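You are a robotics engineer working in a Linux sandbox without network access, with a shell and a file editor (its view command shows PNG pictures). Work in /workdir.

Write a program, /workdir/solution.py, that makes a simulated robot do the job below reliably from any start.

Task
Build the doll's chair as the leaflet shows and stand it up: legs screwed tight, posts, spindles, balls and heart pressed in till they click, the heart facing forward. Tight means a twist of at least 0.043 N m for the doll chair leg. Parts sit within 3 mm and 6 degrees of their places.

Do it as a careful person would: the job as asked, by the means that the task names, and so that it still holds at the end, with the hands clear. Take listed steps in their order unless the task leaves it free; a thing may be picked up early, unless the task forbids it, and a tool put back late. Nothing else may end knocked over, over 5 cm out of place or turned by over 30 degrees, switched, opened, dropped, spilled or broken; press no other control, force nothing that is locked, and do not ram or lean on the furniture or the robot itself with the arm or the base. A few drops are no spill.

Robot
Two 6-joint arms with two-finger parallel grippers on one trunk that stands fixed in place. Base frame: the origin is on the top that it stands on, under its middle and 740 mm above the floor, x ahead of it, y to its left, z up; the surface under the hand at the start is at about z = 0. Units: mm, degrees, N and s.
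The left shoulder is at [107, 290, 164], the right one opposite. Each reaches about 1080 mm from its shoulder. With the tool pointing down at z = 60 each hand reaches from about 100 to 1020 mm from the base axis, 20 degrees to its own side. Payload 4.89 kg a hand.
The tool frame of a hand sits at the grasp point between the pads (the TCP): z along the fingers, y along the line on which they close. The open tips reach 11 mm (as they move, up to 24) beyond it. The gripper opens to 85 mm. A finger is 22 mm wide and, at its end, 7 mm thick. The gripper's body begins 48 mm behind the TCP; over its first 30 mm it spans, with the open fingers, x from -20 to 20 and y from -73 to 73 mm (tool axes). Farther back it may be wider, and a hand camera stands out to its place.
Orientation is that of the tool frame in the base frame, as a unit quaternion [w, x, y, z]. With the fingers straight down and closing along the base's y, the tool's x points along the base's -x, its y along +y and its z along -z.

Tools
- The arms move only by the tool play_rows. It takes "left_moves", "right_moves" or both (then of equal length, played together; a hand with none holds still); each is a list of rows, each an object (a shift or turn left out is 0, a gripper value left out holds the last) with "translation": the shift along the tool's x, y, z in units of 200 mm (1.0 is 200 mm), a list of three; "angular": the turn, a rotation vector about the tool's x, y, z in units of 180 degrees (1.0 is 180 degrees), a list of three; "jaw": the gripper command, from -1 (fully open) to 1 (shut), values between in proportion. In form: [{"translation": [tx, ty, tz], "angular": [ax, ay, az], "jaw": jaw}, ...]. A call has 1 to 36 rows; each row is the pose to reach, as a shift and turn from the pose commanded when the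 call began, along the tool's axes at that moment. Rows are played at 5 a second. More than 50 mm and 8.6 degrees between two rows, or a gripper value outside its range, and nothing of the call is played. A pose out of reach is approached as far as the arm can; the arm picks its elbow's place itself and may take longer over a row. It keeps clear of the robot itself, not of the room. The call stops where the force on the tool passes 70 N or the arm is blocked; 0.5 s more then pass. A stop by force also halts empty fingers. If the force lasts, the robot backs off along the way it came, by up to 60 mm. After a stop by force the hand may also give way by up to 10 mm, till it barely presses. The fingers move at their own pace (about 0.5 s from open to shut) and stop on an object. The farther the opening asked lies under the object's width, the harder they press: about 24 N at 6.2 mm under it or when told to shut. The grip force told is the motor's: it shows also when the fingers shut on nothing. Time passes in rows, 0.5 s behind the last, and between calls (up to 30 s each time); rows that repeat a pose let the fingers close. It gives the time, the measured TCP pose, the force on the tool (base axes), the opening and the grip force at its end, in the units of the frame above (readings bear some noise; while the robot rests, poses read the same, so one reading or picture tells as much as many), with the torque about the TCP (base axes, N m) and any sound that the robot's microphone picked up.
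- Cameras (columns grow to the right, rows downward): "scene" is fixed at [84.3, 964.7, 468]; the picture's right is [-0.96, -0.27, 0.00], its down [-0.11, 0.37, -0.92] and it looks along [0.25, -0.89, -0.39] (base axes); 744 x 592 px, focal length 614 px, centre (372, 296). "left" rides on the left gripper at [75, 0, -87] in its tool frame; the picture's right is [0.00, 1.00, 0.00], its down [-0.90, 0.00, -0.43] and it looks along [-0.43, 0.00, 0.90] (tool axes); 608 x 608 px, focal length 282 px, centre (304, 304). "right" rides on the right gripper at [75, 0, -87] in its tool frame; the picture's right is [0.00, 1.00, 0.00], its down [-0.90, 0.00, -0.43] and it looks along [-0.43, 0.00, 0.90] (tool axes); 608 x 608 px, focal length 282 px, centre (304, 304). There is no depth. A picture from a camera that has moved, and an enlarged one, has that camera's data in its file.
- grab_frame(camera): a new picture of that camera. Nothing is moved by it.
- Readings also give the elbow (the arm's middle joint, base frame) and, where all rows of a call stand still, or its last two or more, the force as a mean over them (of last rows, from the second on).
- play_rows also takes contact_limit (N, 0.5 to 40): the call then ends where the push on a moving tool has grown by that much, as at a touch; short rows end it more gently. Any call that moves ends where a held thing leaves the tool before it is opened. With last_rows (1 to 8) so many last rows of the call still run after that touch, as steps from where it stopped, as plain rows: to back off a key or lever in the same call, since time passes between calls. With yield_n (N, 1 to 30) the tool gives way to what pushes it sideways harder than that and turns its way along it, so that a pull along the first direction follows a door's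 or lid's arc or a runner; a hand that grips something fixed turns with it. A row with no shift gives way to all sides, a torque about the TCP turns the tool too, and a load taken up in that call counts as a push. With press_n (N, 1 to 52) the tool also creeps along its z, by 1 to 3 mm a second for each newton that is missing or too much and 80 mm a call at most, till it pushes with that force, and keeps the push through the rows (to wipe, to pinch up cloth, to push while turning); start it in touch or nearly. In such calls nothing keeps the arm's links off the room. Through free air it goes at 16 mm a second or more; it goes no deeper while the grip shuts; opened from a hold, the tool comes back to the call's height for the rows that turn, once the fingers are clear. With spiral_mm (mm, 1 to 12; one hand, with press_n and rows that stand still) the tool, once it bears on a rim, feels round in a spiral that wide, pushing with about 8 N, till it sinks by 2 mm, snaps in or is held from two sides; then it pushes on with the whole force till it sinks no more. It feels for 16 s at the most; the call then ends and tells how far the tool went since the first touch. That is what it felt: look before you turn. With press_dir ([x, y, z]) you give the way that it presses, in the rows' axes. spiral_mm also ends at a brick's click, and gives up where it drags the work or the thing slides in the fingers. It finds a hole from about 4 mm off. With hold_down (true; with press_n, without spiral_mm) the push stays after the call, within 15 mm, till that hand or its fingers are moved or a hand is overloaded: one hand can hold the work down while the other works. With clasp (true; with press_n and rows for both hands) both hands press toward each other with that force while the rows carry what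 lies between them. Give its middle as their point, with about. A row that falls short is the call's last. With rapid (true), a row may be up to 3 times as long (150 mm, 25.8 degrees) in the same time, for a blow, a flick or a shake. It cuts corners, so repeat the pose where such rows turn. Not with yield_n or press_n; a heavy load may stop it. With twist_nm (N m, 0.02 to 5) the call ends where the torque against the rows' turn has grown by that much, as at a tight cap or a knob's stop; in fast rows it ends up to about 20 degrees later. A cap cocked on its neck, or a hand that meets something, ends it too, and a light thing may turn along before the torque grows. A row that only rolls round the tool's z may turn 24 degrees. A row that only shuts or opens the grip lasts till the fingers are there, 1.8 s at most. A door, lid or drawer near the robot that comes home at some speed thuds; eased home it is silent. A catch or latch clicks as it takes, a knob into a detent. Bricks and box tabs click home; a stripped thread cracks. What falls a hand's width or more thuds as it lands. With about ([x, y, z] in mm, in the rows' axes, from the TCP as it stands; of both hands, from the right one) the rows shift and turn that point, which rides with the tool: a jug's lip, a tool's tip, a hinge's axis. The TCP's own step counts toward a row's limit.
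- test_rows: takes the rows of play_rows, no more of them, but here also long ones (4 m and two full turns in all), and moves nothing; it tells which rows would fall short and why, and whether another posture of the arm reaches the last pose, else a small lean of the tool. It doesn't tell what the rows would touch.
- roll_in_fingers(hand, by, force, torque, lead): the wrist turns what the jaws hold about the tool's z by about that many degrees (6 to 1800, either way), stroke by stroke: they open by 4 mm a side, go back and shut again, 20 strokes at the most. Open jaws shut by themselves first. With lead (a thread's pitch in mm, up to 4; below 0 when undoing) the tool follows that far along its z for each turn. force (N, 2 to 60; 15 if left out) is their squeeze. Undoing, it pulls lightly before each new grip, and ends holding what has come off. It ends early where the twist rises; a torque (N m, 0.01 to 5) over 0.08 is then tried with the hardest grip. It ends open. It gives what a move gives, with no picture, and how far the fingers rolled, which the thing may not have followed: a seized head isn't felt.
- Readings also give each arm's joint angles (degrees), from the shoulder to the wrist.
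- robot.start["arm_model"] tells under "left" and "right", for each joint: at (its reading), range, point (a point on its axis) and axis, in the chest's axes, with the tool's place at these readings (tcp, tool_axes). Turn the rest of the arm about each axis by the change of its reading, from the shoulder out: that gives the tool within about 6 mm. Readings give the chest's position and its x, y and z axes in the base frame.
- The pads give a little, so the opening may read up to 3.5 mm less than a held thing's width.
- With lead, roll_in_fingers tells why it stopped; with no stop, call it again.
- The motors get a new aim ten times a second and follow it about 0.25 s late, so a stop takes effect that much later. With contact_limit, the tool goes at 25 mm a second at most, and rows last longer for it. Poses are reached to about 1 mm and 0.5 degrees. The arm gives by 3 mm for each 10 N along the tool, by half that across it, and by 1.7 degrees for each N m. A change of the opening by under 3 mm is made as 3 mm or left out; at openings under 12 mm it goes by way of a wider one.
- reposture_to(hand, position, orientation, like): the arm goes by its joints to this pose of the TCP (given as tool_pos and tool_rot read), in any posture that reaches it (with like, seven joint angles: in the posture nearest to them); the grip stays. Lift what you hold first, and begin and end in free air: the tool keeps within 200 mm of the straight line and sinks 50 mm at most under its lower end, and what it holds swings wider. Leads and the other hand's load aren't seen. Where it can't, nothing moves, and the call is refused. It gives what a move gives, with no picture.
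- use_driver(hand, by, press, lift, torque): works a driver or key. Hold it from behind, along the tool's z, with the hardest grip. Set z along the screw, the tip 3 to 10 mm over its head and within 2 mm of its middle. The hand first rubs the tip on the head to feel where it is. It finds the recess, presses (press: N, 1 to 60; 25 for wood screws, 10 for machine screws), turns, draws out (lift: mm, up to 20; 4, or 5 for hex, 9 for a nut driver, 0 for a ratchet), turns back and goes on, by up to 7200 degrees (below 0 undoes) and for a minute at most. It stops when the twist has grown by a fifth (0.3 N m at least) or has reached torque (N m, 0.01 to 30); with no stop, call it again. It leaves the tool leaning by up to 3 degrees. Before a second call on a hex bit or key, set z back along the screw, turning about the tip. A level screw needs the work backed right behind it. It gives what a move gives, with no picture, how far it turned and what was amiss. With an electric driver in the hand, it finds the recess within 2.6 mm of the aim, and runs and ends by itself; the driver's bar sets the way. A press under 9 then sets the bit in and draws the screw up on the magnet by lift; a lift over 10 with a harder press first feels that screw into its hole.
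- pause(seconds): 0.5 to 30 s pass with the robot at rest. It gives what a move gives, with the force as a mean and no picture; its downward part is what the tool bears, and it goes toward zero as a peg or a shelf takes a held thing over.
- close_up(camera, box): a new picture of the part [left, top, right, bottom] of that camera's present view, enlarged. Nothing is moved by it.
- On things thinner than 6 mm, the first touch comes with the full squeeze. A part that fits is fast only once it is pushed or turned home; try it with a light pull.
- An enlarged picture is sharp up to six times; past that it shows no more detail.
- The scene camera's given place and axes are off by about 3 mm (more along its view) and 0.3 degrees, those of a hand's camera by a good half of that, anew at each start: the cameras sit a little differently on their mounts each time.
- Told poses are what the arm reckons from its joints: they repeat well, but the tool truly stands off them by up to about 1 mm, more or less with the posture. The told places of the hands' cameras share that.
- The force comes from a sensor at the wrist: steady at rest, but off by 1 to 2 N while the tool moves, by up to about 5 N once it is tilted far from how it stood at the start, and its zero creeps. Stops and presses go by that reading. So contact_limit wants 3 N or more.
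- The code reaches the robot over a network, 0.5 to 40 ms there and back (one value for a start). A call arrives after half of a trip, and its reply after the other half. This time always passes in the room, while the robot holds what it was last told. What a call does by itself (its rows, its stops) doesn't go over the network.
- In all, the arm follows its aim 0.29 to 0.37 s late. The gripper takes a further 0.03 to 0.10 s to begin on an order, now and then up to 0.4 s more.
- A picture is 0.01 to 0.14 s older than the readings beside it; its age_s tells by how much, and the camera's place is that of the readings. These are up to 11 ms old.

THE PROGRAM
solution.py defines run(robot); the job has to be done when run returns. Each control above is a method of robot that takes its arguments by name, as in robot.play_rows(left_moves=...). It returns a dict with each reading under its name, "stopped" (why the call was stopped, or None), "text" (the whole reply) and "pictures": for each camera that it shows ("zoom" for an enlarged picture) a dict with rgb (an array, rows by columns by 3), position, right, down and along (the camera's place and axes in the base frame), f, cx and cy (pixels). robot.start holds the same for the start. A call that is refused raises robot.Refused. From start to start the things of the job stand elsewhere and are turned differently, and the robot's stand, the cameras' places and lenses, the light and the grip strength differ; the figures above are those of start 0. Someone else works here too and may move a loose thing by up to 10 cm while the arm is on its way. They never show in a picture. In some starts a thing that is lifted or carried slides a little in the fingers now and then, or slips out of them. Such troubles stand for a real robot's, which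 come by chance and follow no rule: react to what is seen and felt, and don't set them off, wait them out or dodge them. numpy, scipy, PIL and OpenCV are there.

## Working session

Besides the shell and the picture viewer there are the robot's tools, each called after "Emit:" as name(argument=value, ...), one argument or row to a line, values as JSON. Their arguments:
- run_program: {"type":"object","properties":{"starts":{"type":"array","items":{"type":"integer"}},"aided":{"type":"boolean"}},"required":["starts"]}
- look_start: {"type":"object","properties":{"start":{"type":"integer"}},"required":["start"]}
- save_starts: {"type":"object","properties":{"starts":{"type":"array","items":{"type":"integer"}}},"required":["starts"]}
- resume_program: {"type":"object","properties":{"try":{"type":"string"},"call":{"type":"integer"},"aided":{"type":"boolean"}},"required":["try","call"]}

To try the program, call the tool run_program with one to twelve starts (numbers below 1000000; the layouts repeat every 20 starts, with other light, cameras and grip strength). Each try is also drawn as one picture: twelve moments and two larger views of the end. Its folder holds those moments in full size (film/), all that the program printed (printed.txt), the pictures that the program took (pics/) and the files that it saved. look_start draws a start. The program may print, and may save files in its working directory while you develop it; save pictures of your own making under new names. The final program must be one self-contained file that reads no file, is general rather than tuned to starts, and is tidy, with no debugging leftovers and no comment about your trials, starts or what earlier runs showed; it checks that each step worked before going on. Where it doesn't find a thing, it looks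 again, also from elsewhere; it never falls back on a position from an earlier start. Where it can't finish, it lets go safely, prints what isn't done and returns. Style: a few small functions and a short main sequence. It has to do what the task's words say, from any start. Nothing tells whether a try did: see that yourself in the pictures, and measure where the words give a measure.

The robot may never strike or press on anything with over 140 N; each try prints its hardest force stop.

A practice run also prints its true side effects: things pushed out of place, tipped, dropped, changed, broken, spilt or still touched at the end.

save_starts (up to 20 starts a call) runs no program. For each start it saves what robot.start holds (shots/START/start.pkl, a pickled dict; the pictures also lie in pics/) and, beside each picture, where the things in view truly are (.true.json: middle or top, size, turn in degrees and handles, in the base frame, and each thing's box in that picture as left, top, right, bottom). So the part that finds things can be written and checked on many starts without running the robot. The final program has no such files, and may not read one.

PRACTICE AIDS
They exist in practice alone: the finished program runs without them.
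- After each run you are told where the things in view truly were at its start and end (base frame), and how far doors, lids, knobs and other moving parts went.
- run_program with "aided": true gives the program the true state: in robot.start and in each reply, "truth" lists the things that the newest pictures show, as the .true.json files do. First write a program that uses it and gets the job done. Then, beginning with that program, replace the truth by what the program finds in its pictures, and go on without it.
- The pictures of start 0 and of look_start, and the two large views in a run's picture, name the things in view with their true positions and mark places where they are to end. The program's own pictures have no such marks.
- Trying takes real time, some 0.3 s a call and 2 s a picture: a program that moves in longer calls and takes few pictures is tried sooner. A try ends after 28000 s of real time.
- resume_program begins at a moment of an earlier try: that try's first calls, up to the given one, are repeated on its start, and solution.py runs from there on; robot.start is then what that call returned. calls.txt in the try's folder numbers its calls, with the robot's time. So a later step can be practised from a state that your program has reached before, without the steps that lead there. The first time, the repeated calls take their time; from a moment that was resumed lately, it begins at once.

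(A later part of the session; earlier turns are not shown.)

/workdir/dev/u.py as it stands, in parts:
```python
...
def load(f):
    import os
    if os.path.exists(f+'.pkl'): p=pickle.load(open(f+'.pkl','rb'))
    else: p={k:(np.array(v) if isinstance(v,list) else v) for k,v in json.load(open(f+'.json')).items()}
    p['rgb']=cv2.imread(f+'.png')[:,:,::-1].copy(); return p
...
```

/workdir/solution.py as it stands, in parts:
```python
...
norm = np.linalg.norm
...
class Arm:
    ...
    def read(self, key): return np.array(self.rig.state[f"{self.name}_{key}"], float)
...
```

View /workdir/start0/pics/000_scene.png

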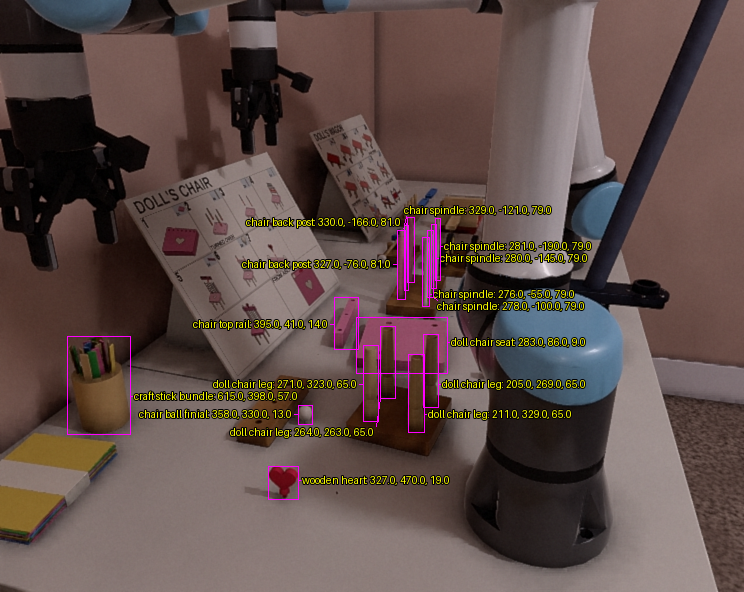

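View /workdir/dev/layouts.png

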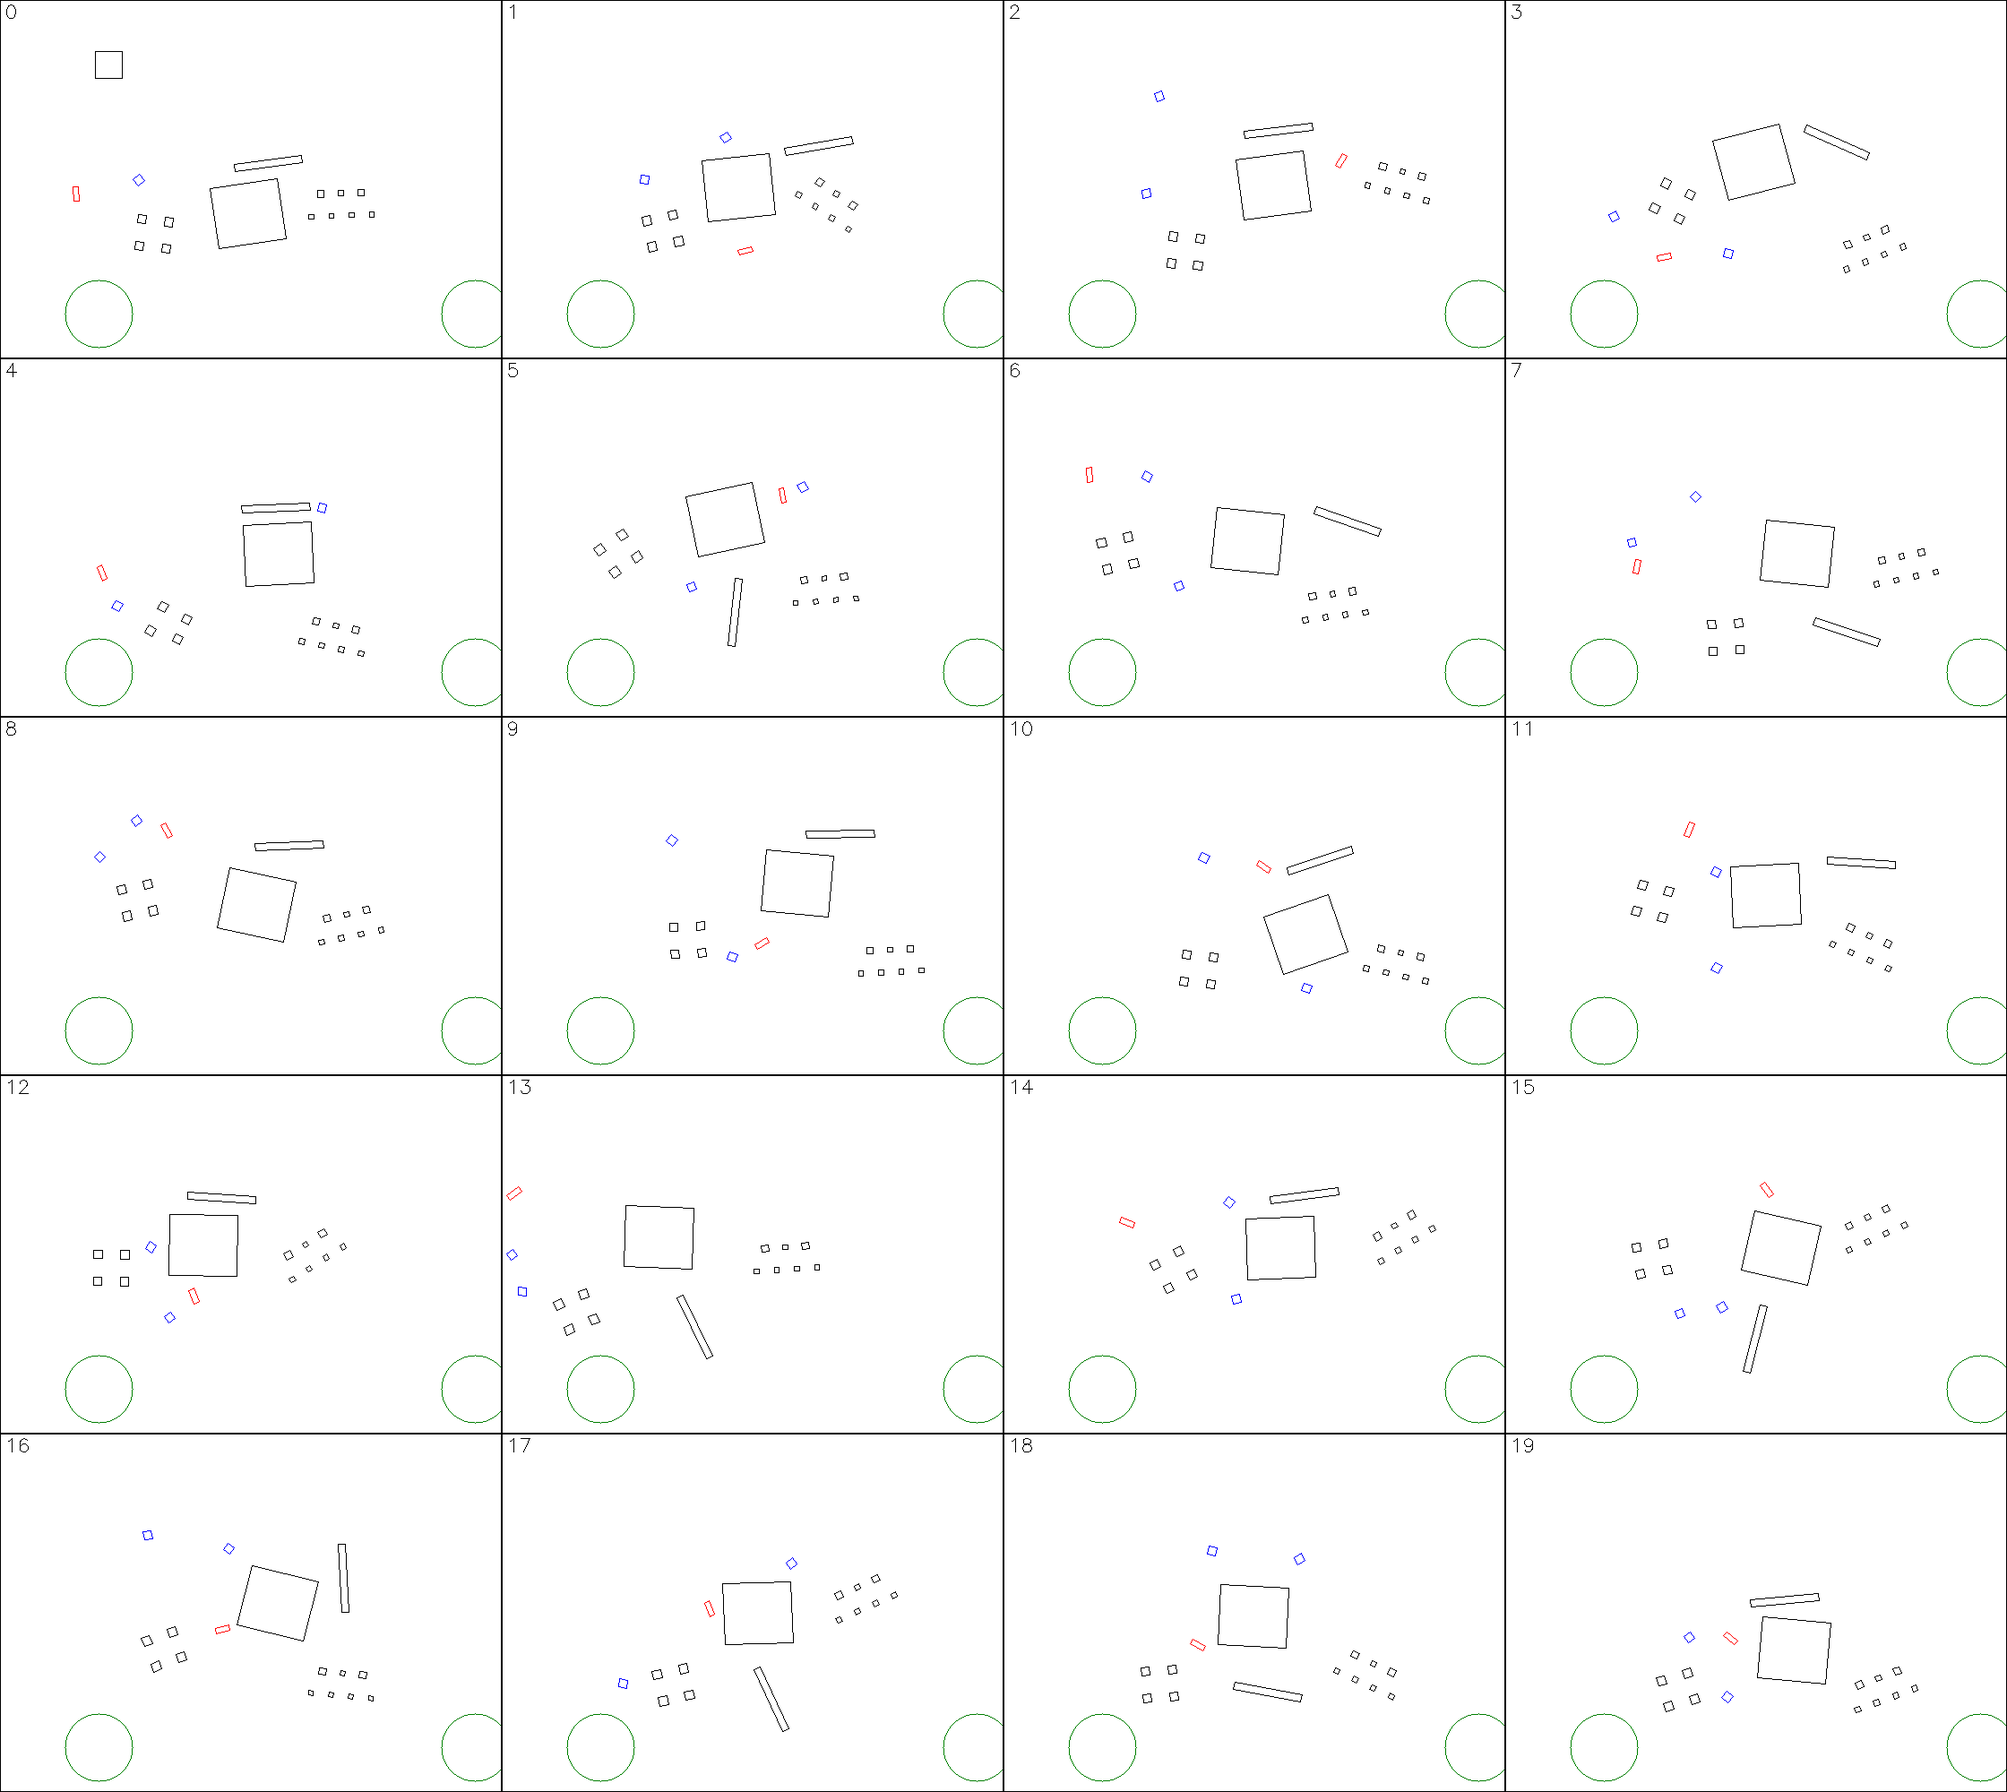

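```bash
cd /workdir; cat dev/mont.py; ls runs/015_start4/film runs/015_start19/film; python3 dev/mont.py dev/m.jpg 3 640 runs/015_start0/film/0[012]*.png runs/015_start4/film/0[012]*.png runs/015_start19/film/0[012]*.png
python3 - <<'E'
import pickle,numpy as np
for i in range(20):
    s=pickle.load(open(f'/workdir/shots/{i}/start.pkl','rb'))
    print(i,s['left_tool_pos'],s['left_joint angles'][:2],s['right_tool_pos'],s['right_joint angles'][:2],np.round(s['pictures']['scene']['position']))
E
```

```text
import sys,cv2,numpy as np
out=sys.argv[1];n=int(sys.argv[2]);w=int(sys.argv[3]);fs=sys.argv[4:]
ims=[cv2.imread(f) for f in fs]
h=max(int(i.shape[0]*w/i.shape[1]) for i in ims)
def fit(i):
    i=cv2.resize(i,(w,int(i.shape[0]*w/i.shape[1])),interpolation=cv2.INTER_AREA if w<i.shape[1] else cv2.INTER_CUBIC)
    o=np.zeros((h,w,3),np.uint8);o[:i.shape[0]]=i;return o
ims=[fit(i) for i in ims]
while len(ims)%n: ims.append(np.zeros_like(ims[0]))
cv2.imwrite(out,np.vstack([np.hstack(ims[i:i+n]) for i in range(0,len(ims),n)]))
runs/015_start19/film:
00_0s.png
01_5s.png
02_12s.png
03_21s.png
04_28s.png
05_37s.png
06_37s.png
07_42s.png
08_49s.png
09_55s.png
10_64s.png
11_64s.png

runs/015_start4/film:
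00_0s.png
01_6s.png
02_12s.png
03_21s.png
04_27s.png
05_33s.png
06_42s.png
07_47s.png
08_54s.png
09_60s.png
10_69s.png
11_69s.png
0 [553.1, 455.1, 267.5] [-19.8, -1.1] [561.2, -10.1, 305.6] [27.3, 19.5] [ 84. 965. 468.]
1 [566.2, 311.0, 305.0] [-2.8, 1.4] [549.0, -115.7, 344.7] [18.4, 9.2] [ 76. 765. 644.]
2 [555.2, 80.0, 249.4] [21.6, 14.0] [473.3, -392.0, 301.2] [-15.0, -13.5] [  90. -194. 1081.]
3 [557.6, 315.5, 348.4] [-3.4, -0.2] [595.8, -183.4, 330.3] [10.6, 10.7] [  52.   72. 1069.]
4 [378.7, 285.0, 326.5] [0.1, -24.0] [552.6, -96.2, 307.3] [20.2, 11.3] [ -85.  130. 1064.]
5 [579.4, 424.6, 253.4] [-15.5, 2.8] [536.9, -164.1, 338.9] [13.9, 4.3] [  40.  -71. 1006.]
6 [519.8, 490.3, 260.2] [-25.5, -5.0] [559.3, -49.3, 283.9] [24.2, 16.1] [ 101.  234. 1069.]
7 [549.1, 116.0, 253.1] [18.4, 10.5] [642.3, -457.9, 305.0] [-17.0, 10.6] [-100.   -0.  842.]
8 [628.4, 377.4, 307.2] [-9.3, 8.6] [547.1, -124.9, 270.8] [17.6, 9.2] [  91.   88. 1047.]
9 [557.1, 65.9, 343.8] [22.8, 14.1] [427.0, -363.9, 342.3] [-12.5, -20.0] [-101.  -82. 1353.]
10 [552.8, 96.0, 287.8] [20.2, 11.7] [456.1, -327.3, 278.1] [-6.1, -14.2] [  10.  -70. 1030.]
11 [498.3, 258.8, 287.7] [3.5, -5.5] [539.6, -153.0, 258.6] [15.0, 6.7] [-83. 139. 995.]
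12 [540.0, 395.5, 326.2] [-13.2, -4.0] [468.0, -77.9, 349.0] [25.4, 3.1] [  78. -104.  939.]
13 [137.1, 657.1, 289.1] [140.6, -91.1] [467.5, 82.8, 254.5] [39.0, 20.2] [ 103.  211. 1050.]
14 [667.5, 272.2, 260.4] [1.3, 17.1] [604.8, -353.1, 291.4] [-7.1, 5.9] [  82. -206. 1010.]
15 [535.8, 165.0, 343.2] [13.8, 4.2] [566.8, -270.2, 285.4] [1.8, 3.3] [ 138.  -77. 1017.]
16 [661.4, 288.8, 276.5] [-0.3, 15.4] [540.3, -151.1, 245.0] [15.2, 7.4] [  68.  -18. 1069.]
17 [516.5, 219.4, 318.1] [8.1, -1.5] [532.6, -176.0, 264.4] [12.7, 4.2] [ -48. -316. 1282.]
18 [664.8, 378.9, 308.7] [-8.9, 13.6] [539.0, -154.8, 263.9] [14.8, 6.4] [  90.  -20. 1105.]
19 [538.6, 157.5, 312.1] [14.5, 5.2] [476.0, -297.3, 255.9] [-1.6, -9.5] [ 102. -824.  433.]
```

View /workdir/dev/m.jpg

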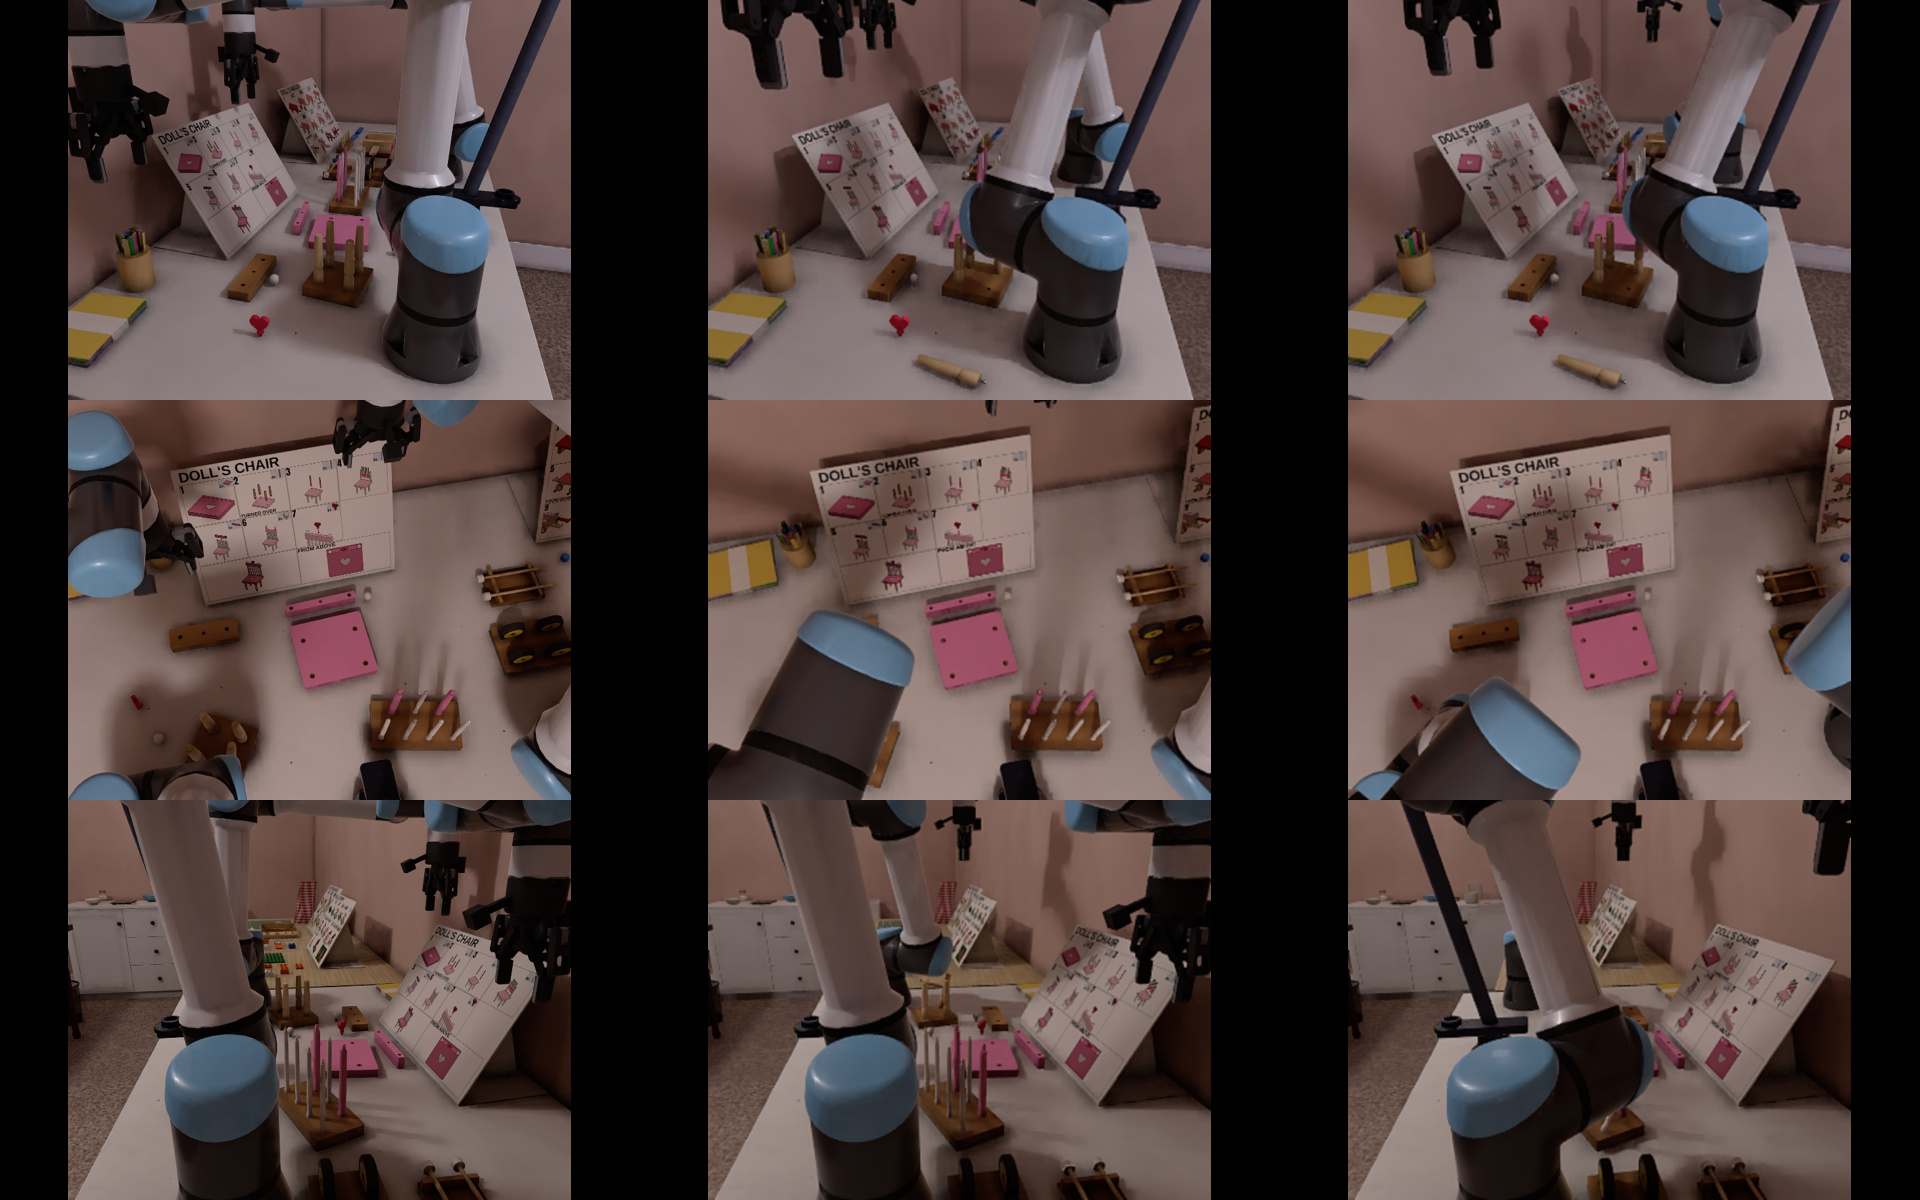

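```bash
cd /workdir; python3 -c "
import cv2;print(cv2.imread('runs/015_start3/s0a.png').shape,cv2.imread('runs/015_start3/cl0.png').shape)"; python3 dev/mont.py dev/m.jpg 4 480 runs/015_start3/s1[ab].png runs/015_start3/s5[ab].png runs/015_start12/s1[ab].png runs/015_start12/s5[ab].png runs/015_start15/s1[ab].png runs/015_start15/s4[ab].png;  python3 dev/mont.py dev/m2.jpg 3 600 shots/13/pics/000_scene.png shots/7/pics/000_scene.png shots/9/pics/000_scene.png; python3 -c "
import pickle
s=pickle.load(open('shots/13/start.pkl','rb'));print(s['text'][:600])"
```

```text
(608, 608, 3) (608, 608, 3)
clock: 0.0
left_tool_pos: [137.1, 657.1, 289.1]
left_tool_rot: [-0.001, -0.001, 1.0, -0.001]
left_ft_force: [0.0, 0.0, 0.0]
left_torque: [0.0, 0.0, 0.0]
left_grip_width: 85.1
left_grasp_force: 0.2
left_joint angles: [140.6, -91.1, 0.0, 108.0, 17.0, 90.0, 140.7]
left_elbow: [383.8, 695.0, 156.0]
right_tool_pos: [467.5, 82.8, 254.5]
right_tool_rot: [0.0, 0.0, 1.0, 0.0]
right_ft_force: [0.0, 0.0, 0.0]
right_torque: [0.0, 0.0, 0.0]
right_grip_width: 85.1
right_grasp_force: 0.1
right_joint angles: [39.0, 20.2, 0.0, 79.6, 99.8, 90.0, 39.0]
right_elbow: [170.1, -321.9, 562.8]
chest position: [0.1, -0
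```

View /workdir/dev/m.jpg

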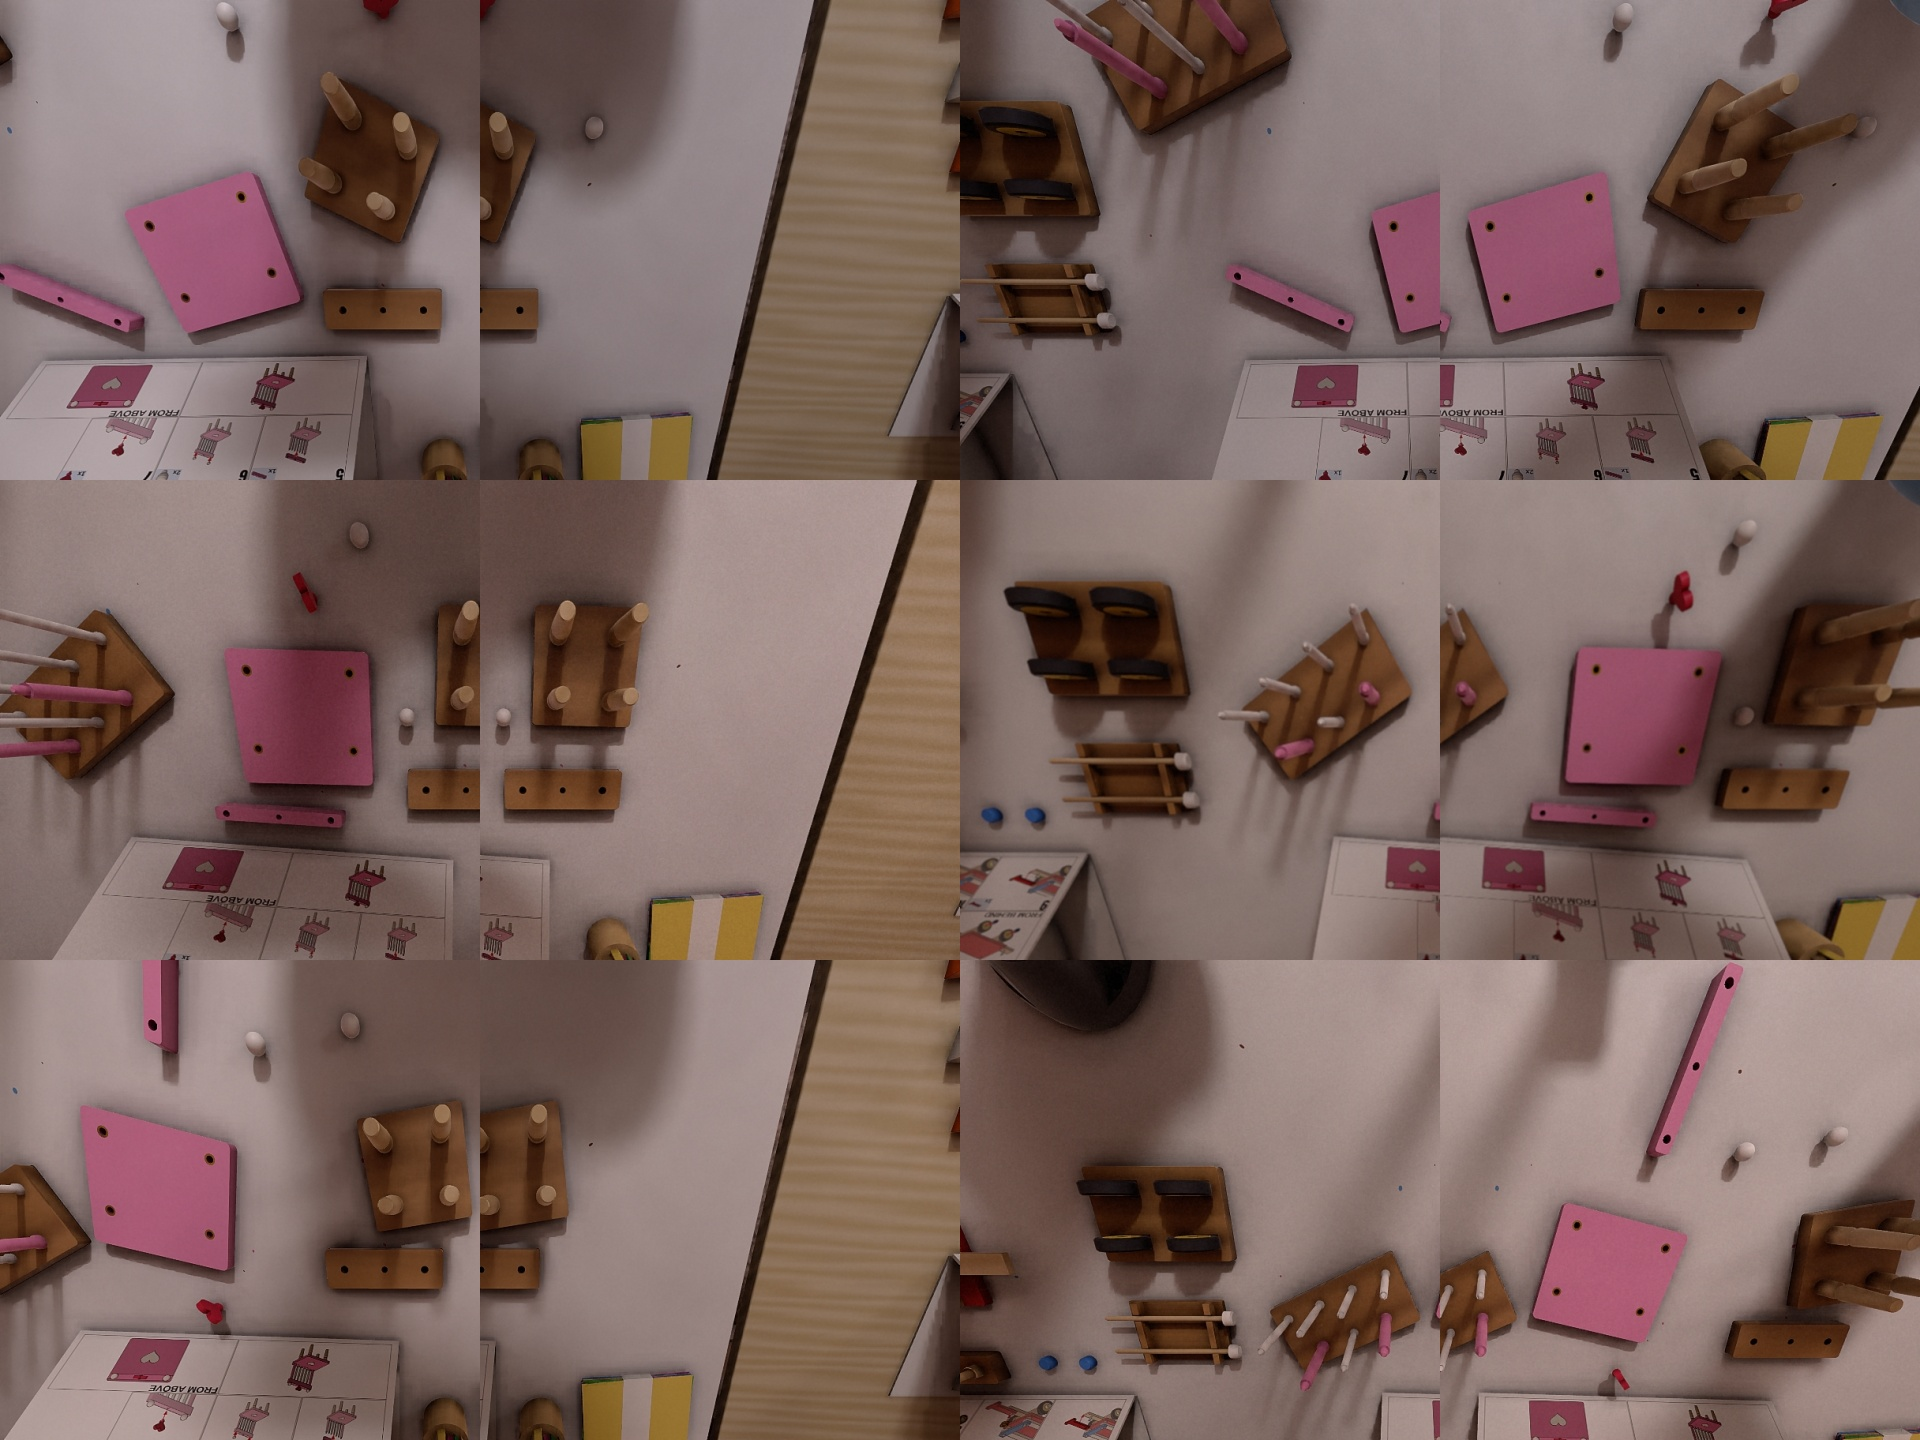

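View /workdir/dev/m2.jpg

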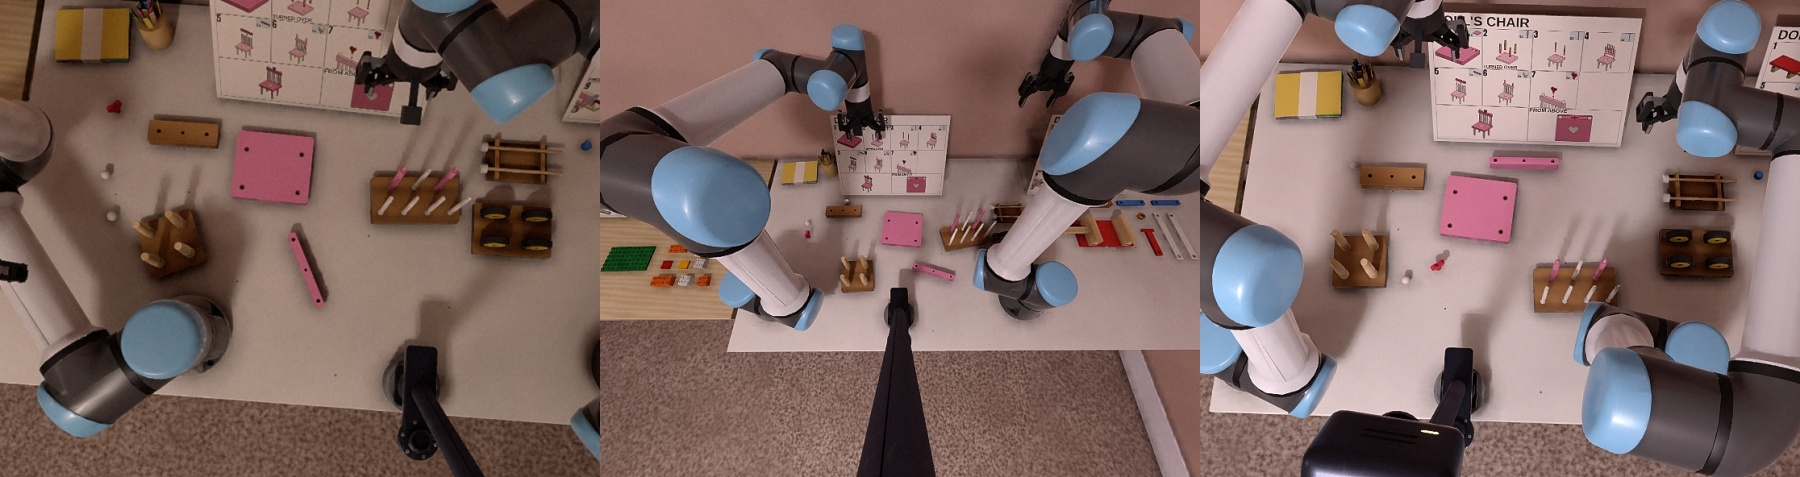

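```bash
cd /workdir; cat > src/a_geometry.py <<'E'
"""Builds the doll's chair: legs, turning it over, posts, spindles, top rail, balls and heart.

Lengths are in mm and angles in degrees. A pose is a 4 x 4 matrix in the base frame.
"""
from dataclasses import dataclass, field
from itertools import permutations, product

import cv2
import numpy as np
from numpy.linalg import inv, norm
from scipy.optimize import least_squares
from scipy.spatial.distance import cdist
from scipy.spatial.transform import Rotation


class Trouble(Exception):
    """A step did not work."""


# ---------------------------------------------------------------- geometry

X, Y, Z = np.eye(3)
DOWN = np.diag([-1.0, 1.0, -1.0, 1.0])


def pose(place=(0, 0, 0), axes=np.eye(3)):
    result = np.eye(4)
    result[:3, :3], result[:3, 3] = axes, place
    return result


def turn(axis, degrees=1.0):
    return pose(axes=cv2.Rodrigues(np.radians(degrees) * np.asarray(axis, float))[0])


def flat(place, yaw=0.0):
    return pose(place) @ turn(Z, yaw)


def origin(frame):
    return frame[..., :3, 3]


def apply(frame, points):
    return np.asarray(points, float) @ frame[:3, :3].T + origin(frame)


def rotvec(frame):
    return Rotation.from_matrix(frame[:3, :3]).as_rotvec(degrees=True)


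def heading(vector):
    return np.degrees(np.arctan2(vector[1], vector[0]))


def wrap(angle, period=360):
    return (angle + period / 2) % period - period / 2


def unit(vectors):
    return vectors / np.maximum(norm(vectors, axis=-1, keepdims=True), 1e-9)


def at(point, height):
    return np.array([point[0], point[1], height], float)


def lattice(xs, ys, zs=(0.0,)):
    return np.stack(np.meshgrid(xs, ys, zs, indexing="ij"), -1).reshape(-1, 3).astype(float)


def span(reach, step):
    return step * np.arange(-int(reach / step), int(reach / step) + 1)


def capsule(start, end, radius):
    """Rows of x, y, z, radius: spheres that fill a capsule."""
    count = int(np.ceil(norm(np.subtract(end, start)) / (0.7 * radius))) + 1
    return np.linspace([*start, radius], [*end, radius], count)


def carried(frame, spheres):
    return np.c_[apply(frame, spheres[:, :3]), spheres[:, 3]]


def gap(some, others):
    return (cdist(some[:, :3], others[:, :3]) - some[:, 3:] - others[:, 3]).min(initial=np.inf)


E
cat > src/b_kinematics.py <<'E'
# ---------------------------------------------------------------- the arm's shape

UPPER_ARM, FOREARM, SIDEWAYS, WRIST, HAND = 425, 392, 134, 100, 242
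FINGERTIP = 23
JOINTS = [  # offset from the joint before, axis, and the capsules of the link that it turns
    ((0, 0, 0), Z, [((0, 0, -95), (0, 0, 20), 64)]),
    ((0, 138, 0), Y, [((0, -100, 0), (0, 20, 0), 61), ((0, 0, 0), (0, 0, 400), 51)]),
    ((0, -131, UPPER_ARM), Y, [((0, 20, 0), (0, 140, 0), 58), ((0, 0, 0), (0, 0, 390), 40)]),
    ((0, 0, FOREARM), -Y, [((0, -20, 0), (0, 120, 0), 42)]),
    ((0, 127, 0), -X, [((-10, 0, 0), (110, 0, 0), 42)]),
    ((WRIST, 0, 0), Y, [((0, -20, 0), (0, 145, 0), 42)]),
]
LINKS = [np.vstack([capsule(*shape) for shape in shapes]) for _, _, shapes in JOINTS]
TOOL = pose((0, HAND, 0), np.c_[-X, Z, Y])


def hand_spheres(opening):
    """The camera and the fingers, in the tool frame."""
    spheres = [capsule((30, 0, -108), (60, 0, -108), 18), [(82, 0, -99, 33)]]
    for side in (-1, 1):
        pad = side * (opening / 2 + 4)
        spheres.append(capsule((0, side * 50, -66), (0, pad + side * 14, -32), 21))
        spheres += [capsule((x, pad, -14), (x, pad, FINGERTIP - 5), 5) for x in (-7, 0, 7)]
    return np.vstack(spheres)


class Chain:
    """Kinematics of one arm; the left one is the mirror image of the right one."""

    TURNING = [0, 1, 3, 4, 5, 6]

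    def __init__(self, model, chest):
        self.mirror = np.diag([1, np.sign(model["axis"][0][2]), 1, 1])
        self.base = pose(np.add(model["point"][0], chest)) @ self.mirror
        self.low, self.high = np.array(model["range"])[self.TURNING].T

    def frames(self, angles):
        frames = [self.base]
        for (offset, axis, _), angle in zip(JOINTS, angles):
            frames.append(frames[-1] @ pose(offset) @ turn(axis, angle))
        return frames[1:] + [frames[-1] @ TOOL @ self.mirror]

    def tool(self, angles):
        return self.frames(angles)[-1]

    def solve(self, tool):
        """Joint angles for a tool pose, clear of limits and singular postures, or None."""
        local = inv(self.base) @ tool @ self.mirror
        wrist = apply(local, -HAND * Z)
        if norm(wrist[:2]) < SIDEWAYS + 15:
            return None
        ahead = np.sqrt(wrist[:2] @ wrist[:2] - SIDEWAYS**2)
        pan = wrap(heading(wrist) - heading((ahead, SIDEWAYS)))
        rest = Rotation.from_matrix((turn(Z, -pan) @ local @ DOWN)[:3, :3])
        pitch, lean, roll = rest.as_euler("YXZ", degrees=True)
        reach = np.array([ahead, 0, wrist[2]]) - apply(turn(Y, pitch), WRIST * X)
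        cosine = (reach @ reach - UPPER_ARM**2 - FOREARM**2) / (2 * UPPER_ARM * FOREARM)
        if abs(cosine) > 0.975 or abs(lean) > 76:
            return None
        elbow = np.degrees(np.arccos(cosine))
        inner = heading((UPPER_ARM + FOREARM * cosine, FOREARM * np.sqrt(1 - cosine**2)))
        lift = heading(reach[[2, 0]]) - inner
        angles = np.array([pan, lift, elbow, lift + elbow - pitch, 90 - lean, -roll])
        return angles if np.all((angles > self.low + 3) & (angles < self.high - 3)) else None


E
cat > dev/t1.py <<'E'
exec(open('/workdir/src/a_geometry.py').read()+open('/workdir/src/b_kinematics.py').read())
import pickle,time
for i in range(0,20,3):
    s=pickle.load(open(f'/workdir/shots/{i}/start.pkl','rb'))
    for n in ('left','right'):
        c=Chain(s['arm_model'][n],s['chest position']); q=np.array(s[n+'_joint angles'])[Chain.TURNING]
        T=pose(s[n+'_tool_pos'],Rotation.from_quat(s[n+'_tool_rot'],scalar_first=True).as_matrix())
        print(i,n,np.round(origin(c.tool(q))-origin(T),1),np.round(rotvec(inv(T)@c.tool(q)),1),np.round(c.solve(T)-q,1))
rng=np.random.default_rng(0)
for n in ('left','right'):
  c=Chain(s['arm_model'][n],s['chest position'])
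  for k in range(3):
    q=np.array([0,0,100,100,90,0])+rng.uniform(-50,50,6); print(np.round(c.solve(c.tool(q))-q,3))
t=time.time()
for k in range(1000): c.frames(q)
print(time.time()-t);t=time.time()
for k in range(1000): c.solve(T)
print(time.time()-t)
import glob
for f in sorted(glob.glob('/workdir/runs/015_start3/c*.pkl')):
    d=pickle.load(open(f,'rb')); print(f[-8:],np.round(d['R'].T@(d['position']-d['p']),2),np.round(d['R'].T@d['along'],4),d['f'],d['cx'],d['cy'])
E
python3 dev/t1.py
cat src/a_geometry.py src/b_kinematics.py > solution.py; cat >> solution.py <<'E'
import pickle
def run(robot):
    s=robot.start; rng=np.random.default_rng(1); out=[]
    n='right'; c=Chain(s['arm_model'][n],s['chest position'])
    T0=pose(s[n+'_tool_pos'],Rotation.from_quat(s[n+'_tool_rot'],scalar_first=True).as_matrix())
    def test(Ts,tag):
        rows=[{'translation':(origin(inv(T0)@T)/200).tolist(),'angular':(rotvec(inv(T0)@T)/180).tolist()} for T in Ts]
        try: t=robot.test_rows(right_moves=rows)['text']
        except robot.Refused as e: t='REF '+str(e)
        out.append((tag,Ts,t))
    while len(out)<120:
        az=rng.uniform(20,70); p=at(origin(c.base),rng.choice([34,104,128]))+apply(turn(Z,az),X*rng.uniform(140,215))
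        R=turn(apply(turn(Z,az-45+rng.uniform(-40,40)),Y),rng.choice([0,0,10,20,30]))@turn(Z,rng.uniform(-170,150))@DOWN
        T=pose(p)@R; far=pose(apply(turn(Z,az-45),X*200))@T
        if c.solve(T) is None or c.solve(far) is None: continue
        test([far,T],'self')
    while len(out)<170:
        p=np.array([rng.uniform(60,170),rng.uniform(-150,300),rng.choice([34,104,250])])
        T=flat(p,rng.uniform(-110,170))@DOWN; far=pose(X*200)@T
        if c.solve(T) is None or c.solve(far) is None: continue
        test([far,T],'pole')
    pickle.dump((out,{k:v for k,v in s.items() if k!='pictures'}),open('tests.pkl','wb'))
    for o in out[:6]: print(o[2][:400])
E
```

```text
0 left [-0.  -0.  -0.2] [ 0. -0.  0.] [-0.  0. -0. -0.  0. -0.]
0 right [ 0.4 -0.3 -0.2] [-0.   0.1 -0. ] [ 0.1 -0.1  0.1  0.1  0.1  0.1]
3 left [-0.  -0.3 -0. ] [0. 0. 0.] [-0. -0.  0. -0.  0. -0.]
3 right [ 0.2 -0.1 -0.4] [ 0. -0.  0.] [ 0.  -0.  -0.  -0.1 -0.   0. ]
6 left [-0.1  0.2  0.2] [ 0.  -0.1 -0. ] [ 0.  0. -0. -0.  0.  0.]
6 right [-0.6  0.5 -0.7] [-0.   0.1  0. ] [-0. -0. -0.  0.  0. -0.]
9 left [-0.2 -0.3 -0. ] [0.  0.  0.1] [-0.   0.  -0.  -0.   0.   0.1]
9 right [-0.2 -0.3  0.3] [-0.  0. -0.] [0.1 0.  0.  0.1 0.  0.1]
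12 left [ 0.3 -0.5 -0.2] [ 0.  -0.   0.1] [-0.1 -0.1  0.  -0.   0.   0. ]
12 right [-0.2 -0.2  0. ] [-0.  0.  0.] [ 0.  0. -0.  0.  0. -0.]
15 left [-0.4 -0.2 -0.4] [-0.  0. -0.] [-0.1  0.  -0.1 -0.  -0.  -0.1]
15 right [-0.1  0.2 -0.7] [0.  0.1 0. ] [-0.  -0.1 -0.   0.   0.  -0. ]
18 left [-0.1  0.3 -0.4] [ 0. -0.  0.] [ 0.   0.  -0.1 -0.1  0.   0. ]
18 right [ 0.1  0.5 -0.5] [0. 0. 0.] [-0.1 -0.1  0.  -0.  -0.  -0.1]
[-0. -0.  0.  0. -0. -0.]
[ 0.  0.  0.  0. -0.  0.]
[-0. -0.  0.  0.  0. -0.]
[-0. -0.  0.  0.  0. -0.]
[-0. -0.  0.  0. -0. -0.]
[0. 0. 0. 0. 0. 0.]
0.10117912292480469
0.12884950637817383
/cl0.pkl [ 75.4   -0.   -87.21] [-0.4278  0.0027  0.9039] 964.3 304.0 659.2
/cl1.pkl [ 75.09   0.19 -86.94] [-0.4331  0.0016  0.9014] 1341.0 308.8 836.0
/cl2.pkl [ 7.525e+01 -7.000e-02 -8.680e+01] [-0.4333  0.0011  0.9013] 964.3 304.0 785.6
/cl3.pkl [ 7.483e+01 -4.000e-02 -8.706e+01] [-4.311e-01  6.000e-04  9.023e-01] 964.3 307.4 659.2
/cl4.pkl [ 74.95   0.14 -87.13] [-4.285e-01 -7.000e-04  9.035e-01] 1341.0 304.0 831.2
/cl5.pkl [ 75.14  -0.23 -87.03] [-4.284e-01 -3.000e-04  9.036e-01] 964.3 304.0 655.8
/cr1.pkl [ 75.67  -0.5  -87.51] [-0.4319  0.0016  0.9019] 1341.0 304.0 840.8
/cr2.pkl [ 75.62  -0.   -87.75] [-4.317e-01 -5.000e-04  9.021e-01] 964.3 307.4 789.0
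/cr3.pkl [ 75.45   0.48 -87.66] [-0.4329 -0.0018  0.9014] 964.3 307.4 659.2
/cr4.pkl [ 74.75   0.54 -87.76] [-0.4289 -0.0016  0.9033] 1341.0 304.0 836.0
/cr5.pkl [ 74.62   0.69 -87.96] [-0.4287 -0.0021  0.9034] 964.3 304.0 659.2
```

Emit:
run_program(
  starts=[6],
  aided=true,
)

```text
start 6: the program ran to its end; ended at 5 s after 170 calls; force stops 0; side effects: none; picture: runs/016_start6/film.png
truly, at the start (base frame, mm): doll chair seat middle [352.0, 95.0, 9.0], turned 84.0 degrees; chair top rail middle [396.0, -128.0, 14.0], turned 71.0 degrees; doll chair leg middle [289.0, 408.0, 65.0], turned -77.0 degrees; doll chair leg middle [302.0, 349.0, 65.0], turned -77.0 degrees; doll chair leg middle [348.0, 421.0, 65.0], turned -77.0 degrees; doll chair leg middle [361.0, 362.0, 65.0], turned -77.0 degrees; chair back post middle [229.0, -50.0, 81.0], turned 97.0 degrees; chair back post middle [240.0, -139.0, 81.0], turned 97.0 degrees; chair spindle middle [234.0, -95.0, 79.0], turned 97.0 degrees; chair spindle middle [176.0, -34.0, 79.0], turned 97.0 degrees; chair spindle middle [182.0, -79.0, 79.0], turned 97.0 degrees; chair spindle middle [188.0, -123.0, 79.0], turned 97.0 degrees; chair spindle middle [193.0, -168.0, 79.0], turned 97.0 degrees; chair ball finial middle [496.0, 319.0, 13.0], turned -120.0 degrees; chair ball finial middle [252.0, 248.0, 13.0], turned -159.0 degrees; wooden heart middle [500.0, 448.0, 19.0], turned -178.0 degrees
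truly, at the end (base frame, mm): doll chair seat middle [352.0, 95.0, 9.0], turned 84.0 degrees; chair top rail middle [396.0, -128.0, 14.0], turned 71.0 degrees; doll chair leg middle [289.0, 408.0, 65.0], turned -77.0 degrees; doll chair leg middle [302.0, 349.0, 65.0], turned -77.0 degrees; doll chair leg middle [348.0, 421.0, 65.0], turned -77.0 degrees; doll chair leg middle [361.0, 362.0, 65.0], turned -77.0 degrees; chair back post middle [229.0, -50.0, 81.0], turned 97.0 degrees; chair back post middle [240.0, -139.0, 81.0], turned 97.0 degrees; chair spindle middle [234.0, -95.0, 79.0], turned 97.0 degrees; chair spindle middle [176.0, -34.0, 79.0], turned 97.0 degrees; chair spindle middle [182.0, -79.0, 79.0], turned 97.0 degrees; chair spindle middle [188.0, -123.0, 79.0], turned 97.0 degrees; chair spindle middle [193.0, -168.0, 79.0], turned 97.0 degrees; chair ball finial middle [496.0, 319.0, 13.0], turned -120.0 degrees; chair ball finial middle [252.0, 248.0, 13.0], turned -159.0 degrees; wooden heart middle [500.0, 448.0, 19.0], turned -178.0 degrees
every row is in reach
every row is in reach
right hand would fall short: row 2 (row 2: the arm would meet the robot's body; short by 39.0 mm and 0.0 degrees; no clear posture reaches the last pose from here; it does with the tool turned by [-14.0, -4.0, 2.0] degrees about the base axes)
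right hand would fall short: row 2 (row 2: the arm would meet the robot's body; short by 55.0 mm and 0.0 degrees; no clear posture reaches the last pose from here; it does with the tool turned by [-15.0, -1.0, 0.0] degrees about the base axes)
right hand would fall short: row 2 (row 2: the arm would meet the robot's body; short by 21.0 mm and 0.0 degrees; no clear posture reaches the last pose from here; it does with the tool turned by [-4.0, -14.0, 0.0] degrees about the base axes)
right hand would fall short: row 2 (row 2: the arm would meet the robot's body; short by 30.0 mm and 0.0 degrees; no clear posture reaches the last pose from here; it does with the tool turned by [-13.0, -3.0, 7.0] degrees about the base axes)
```

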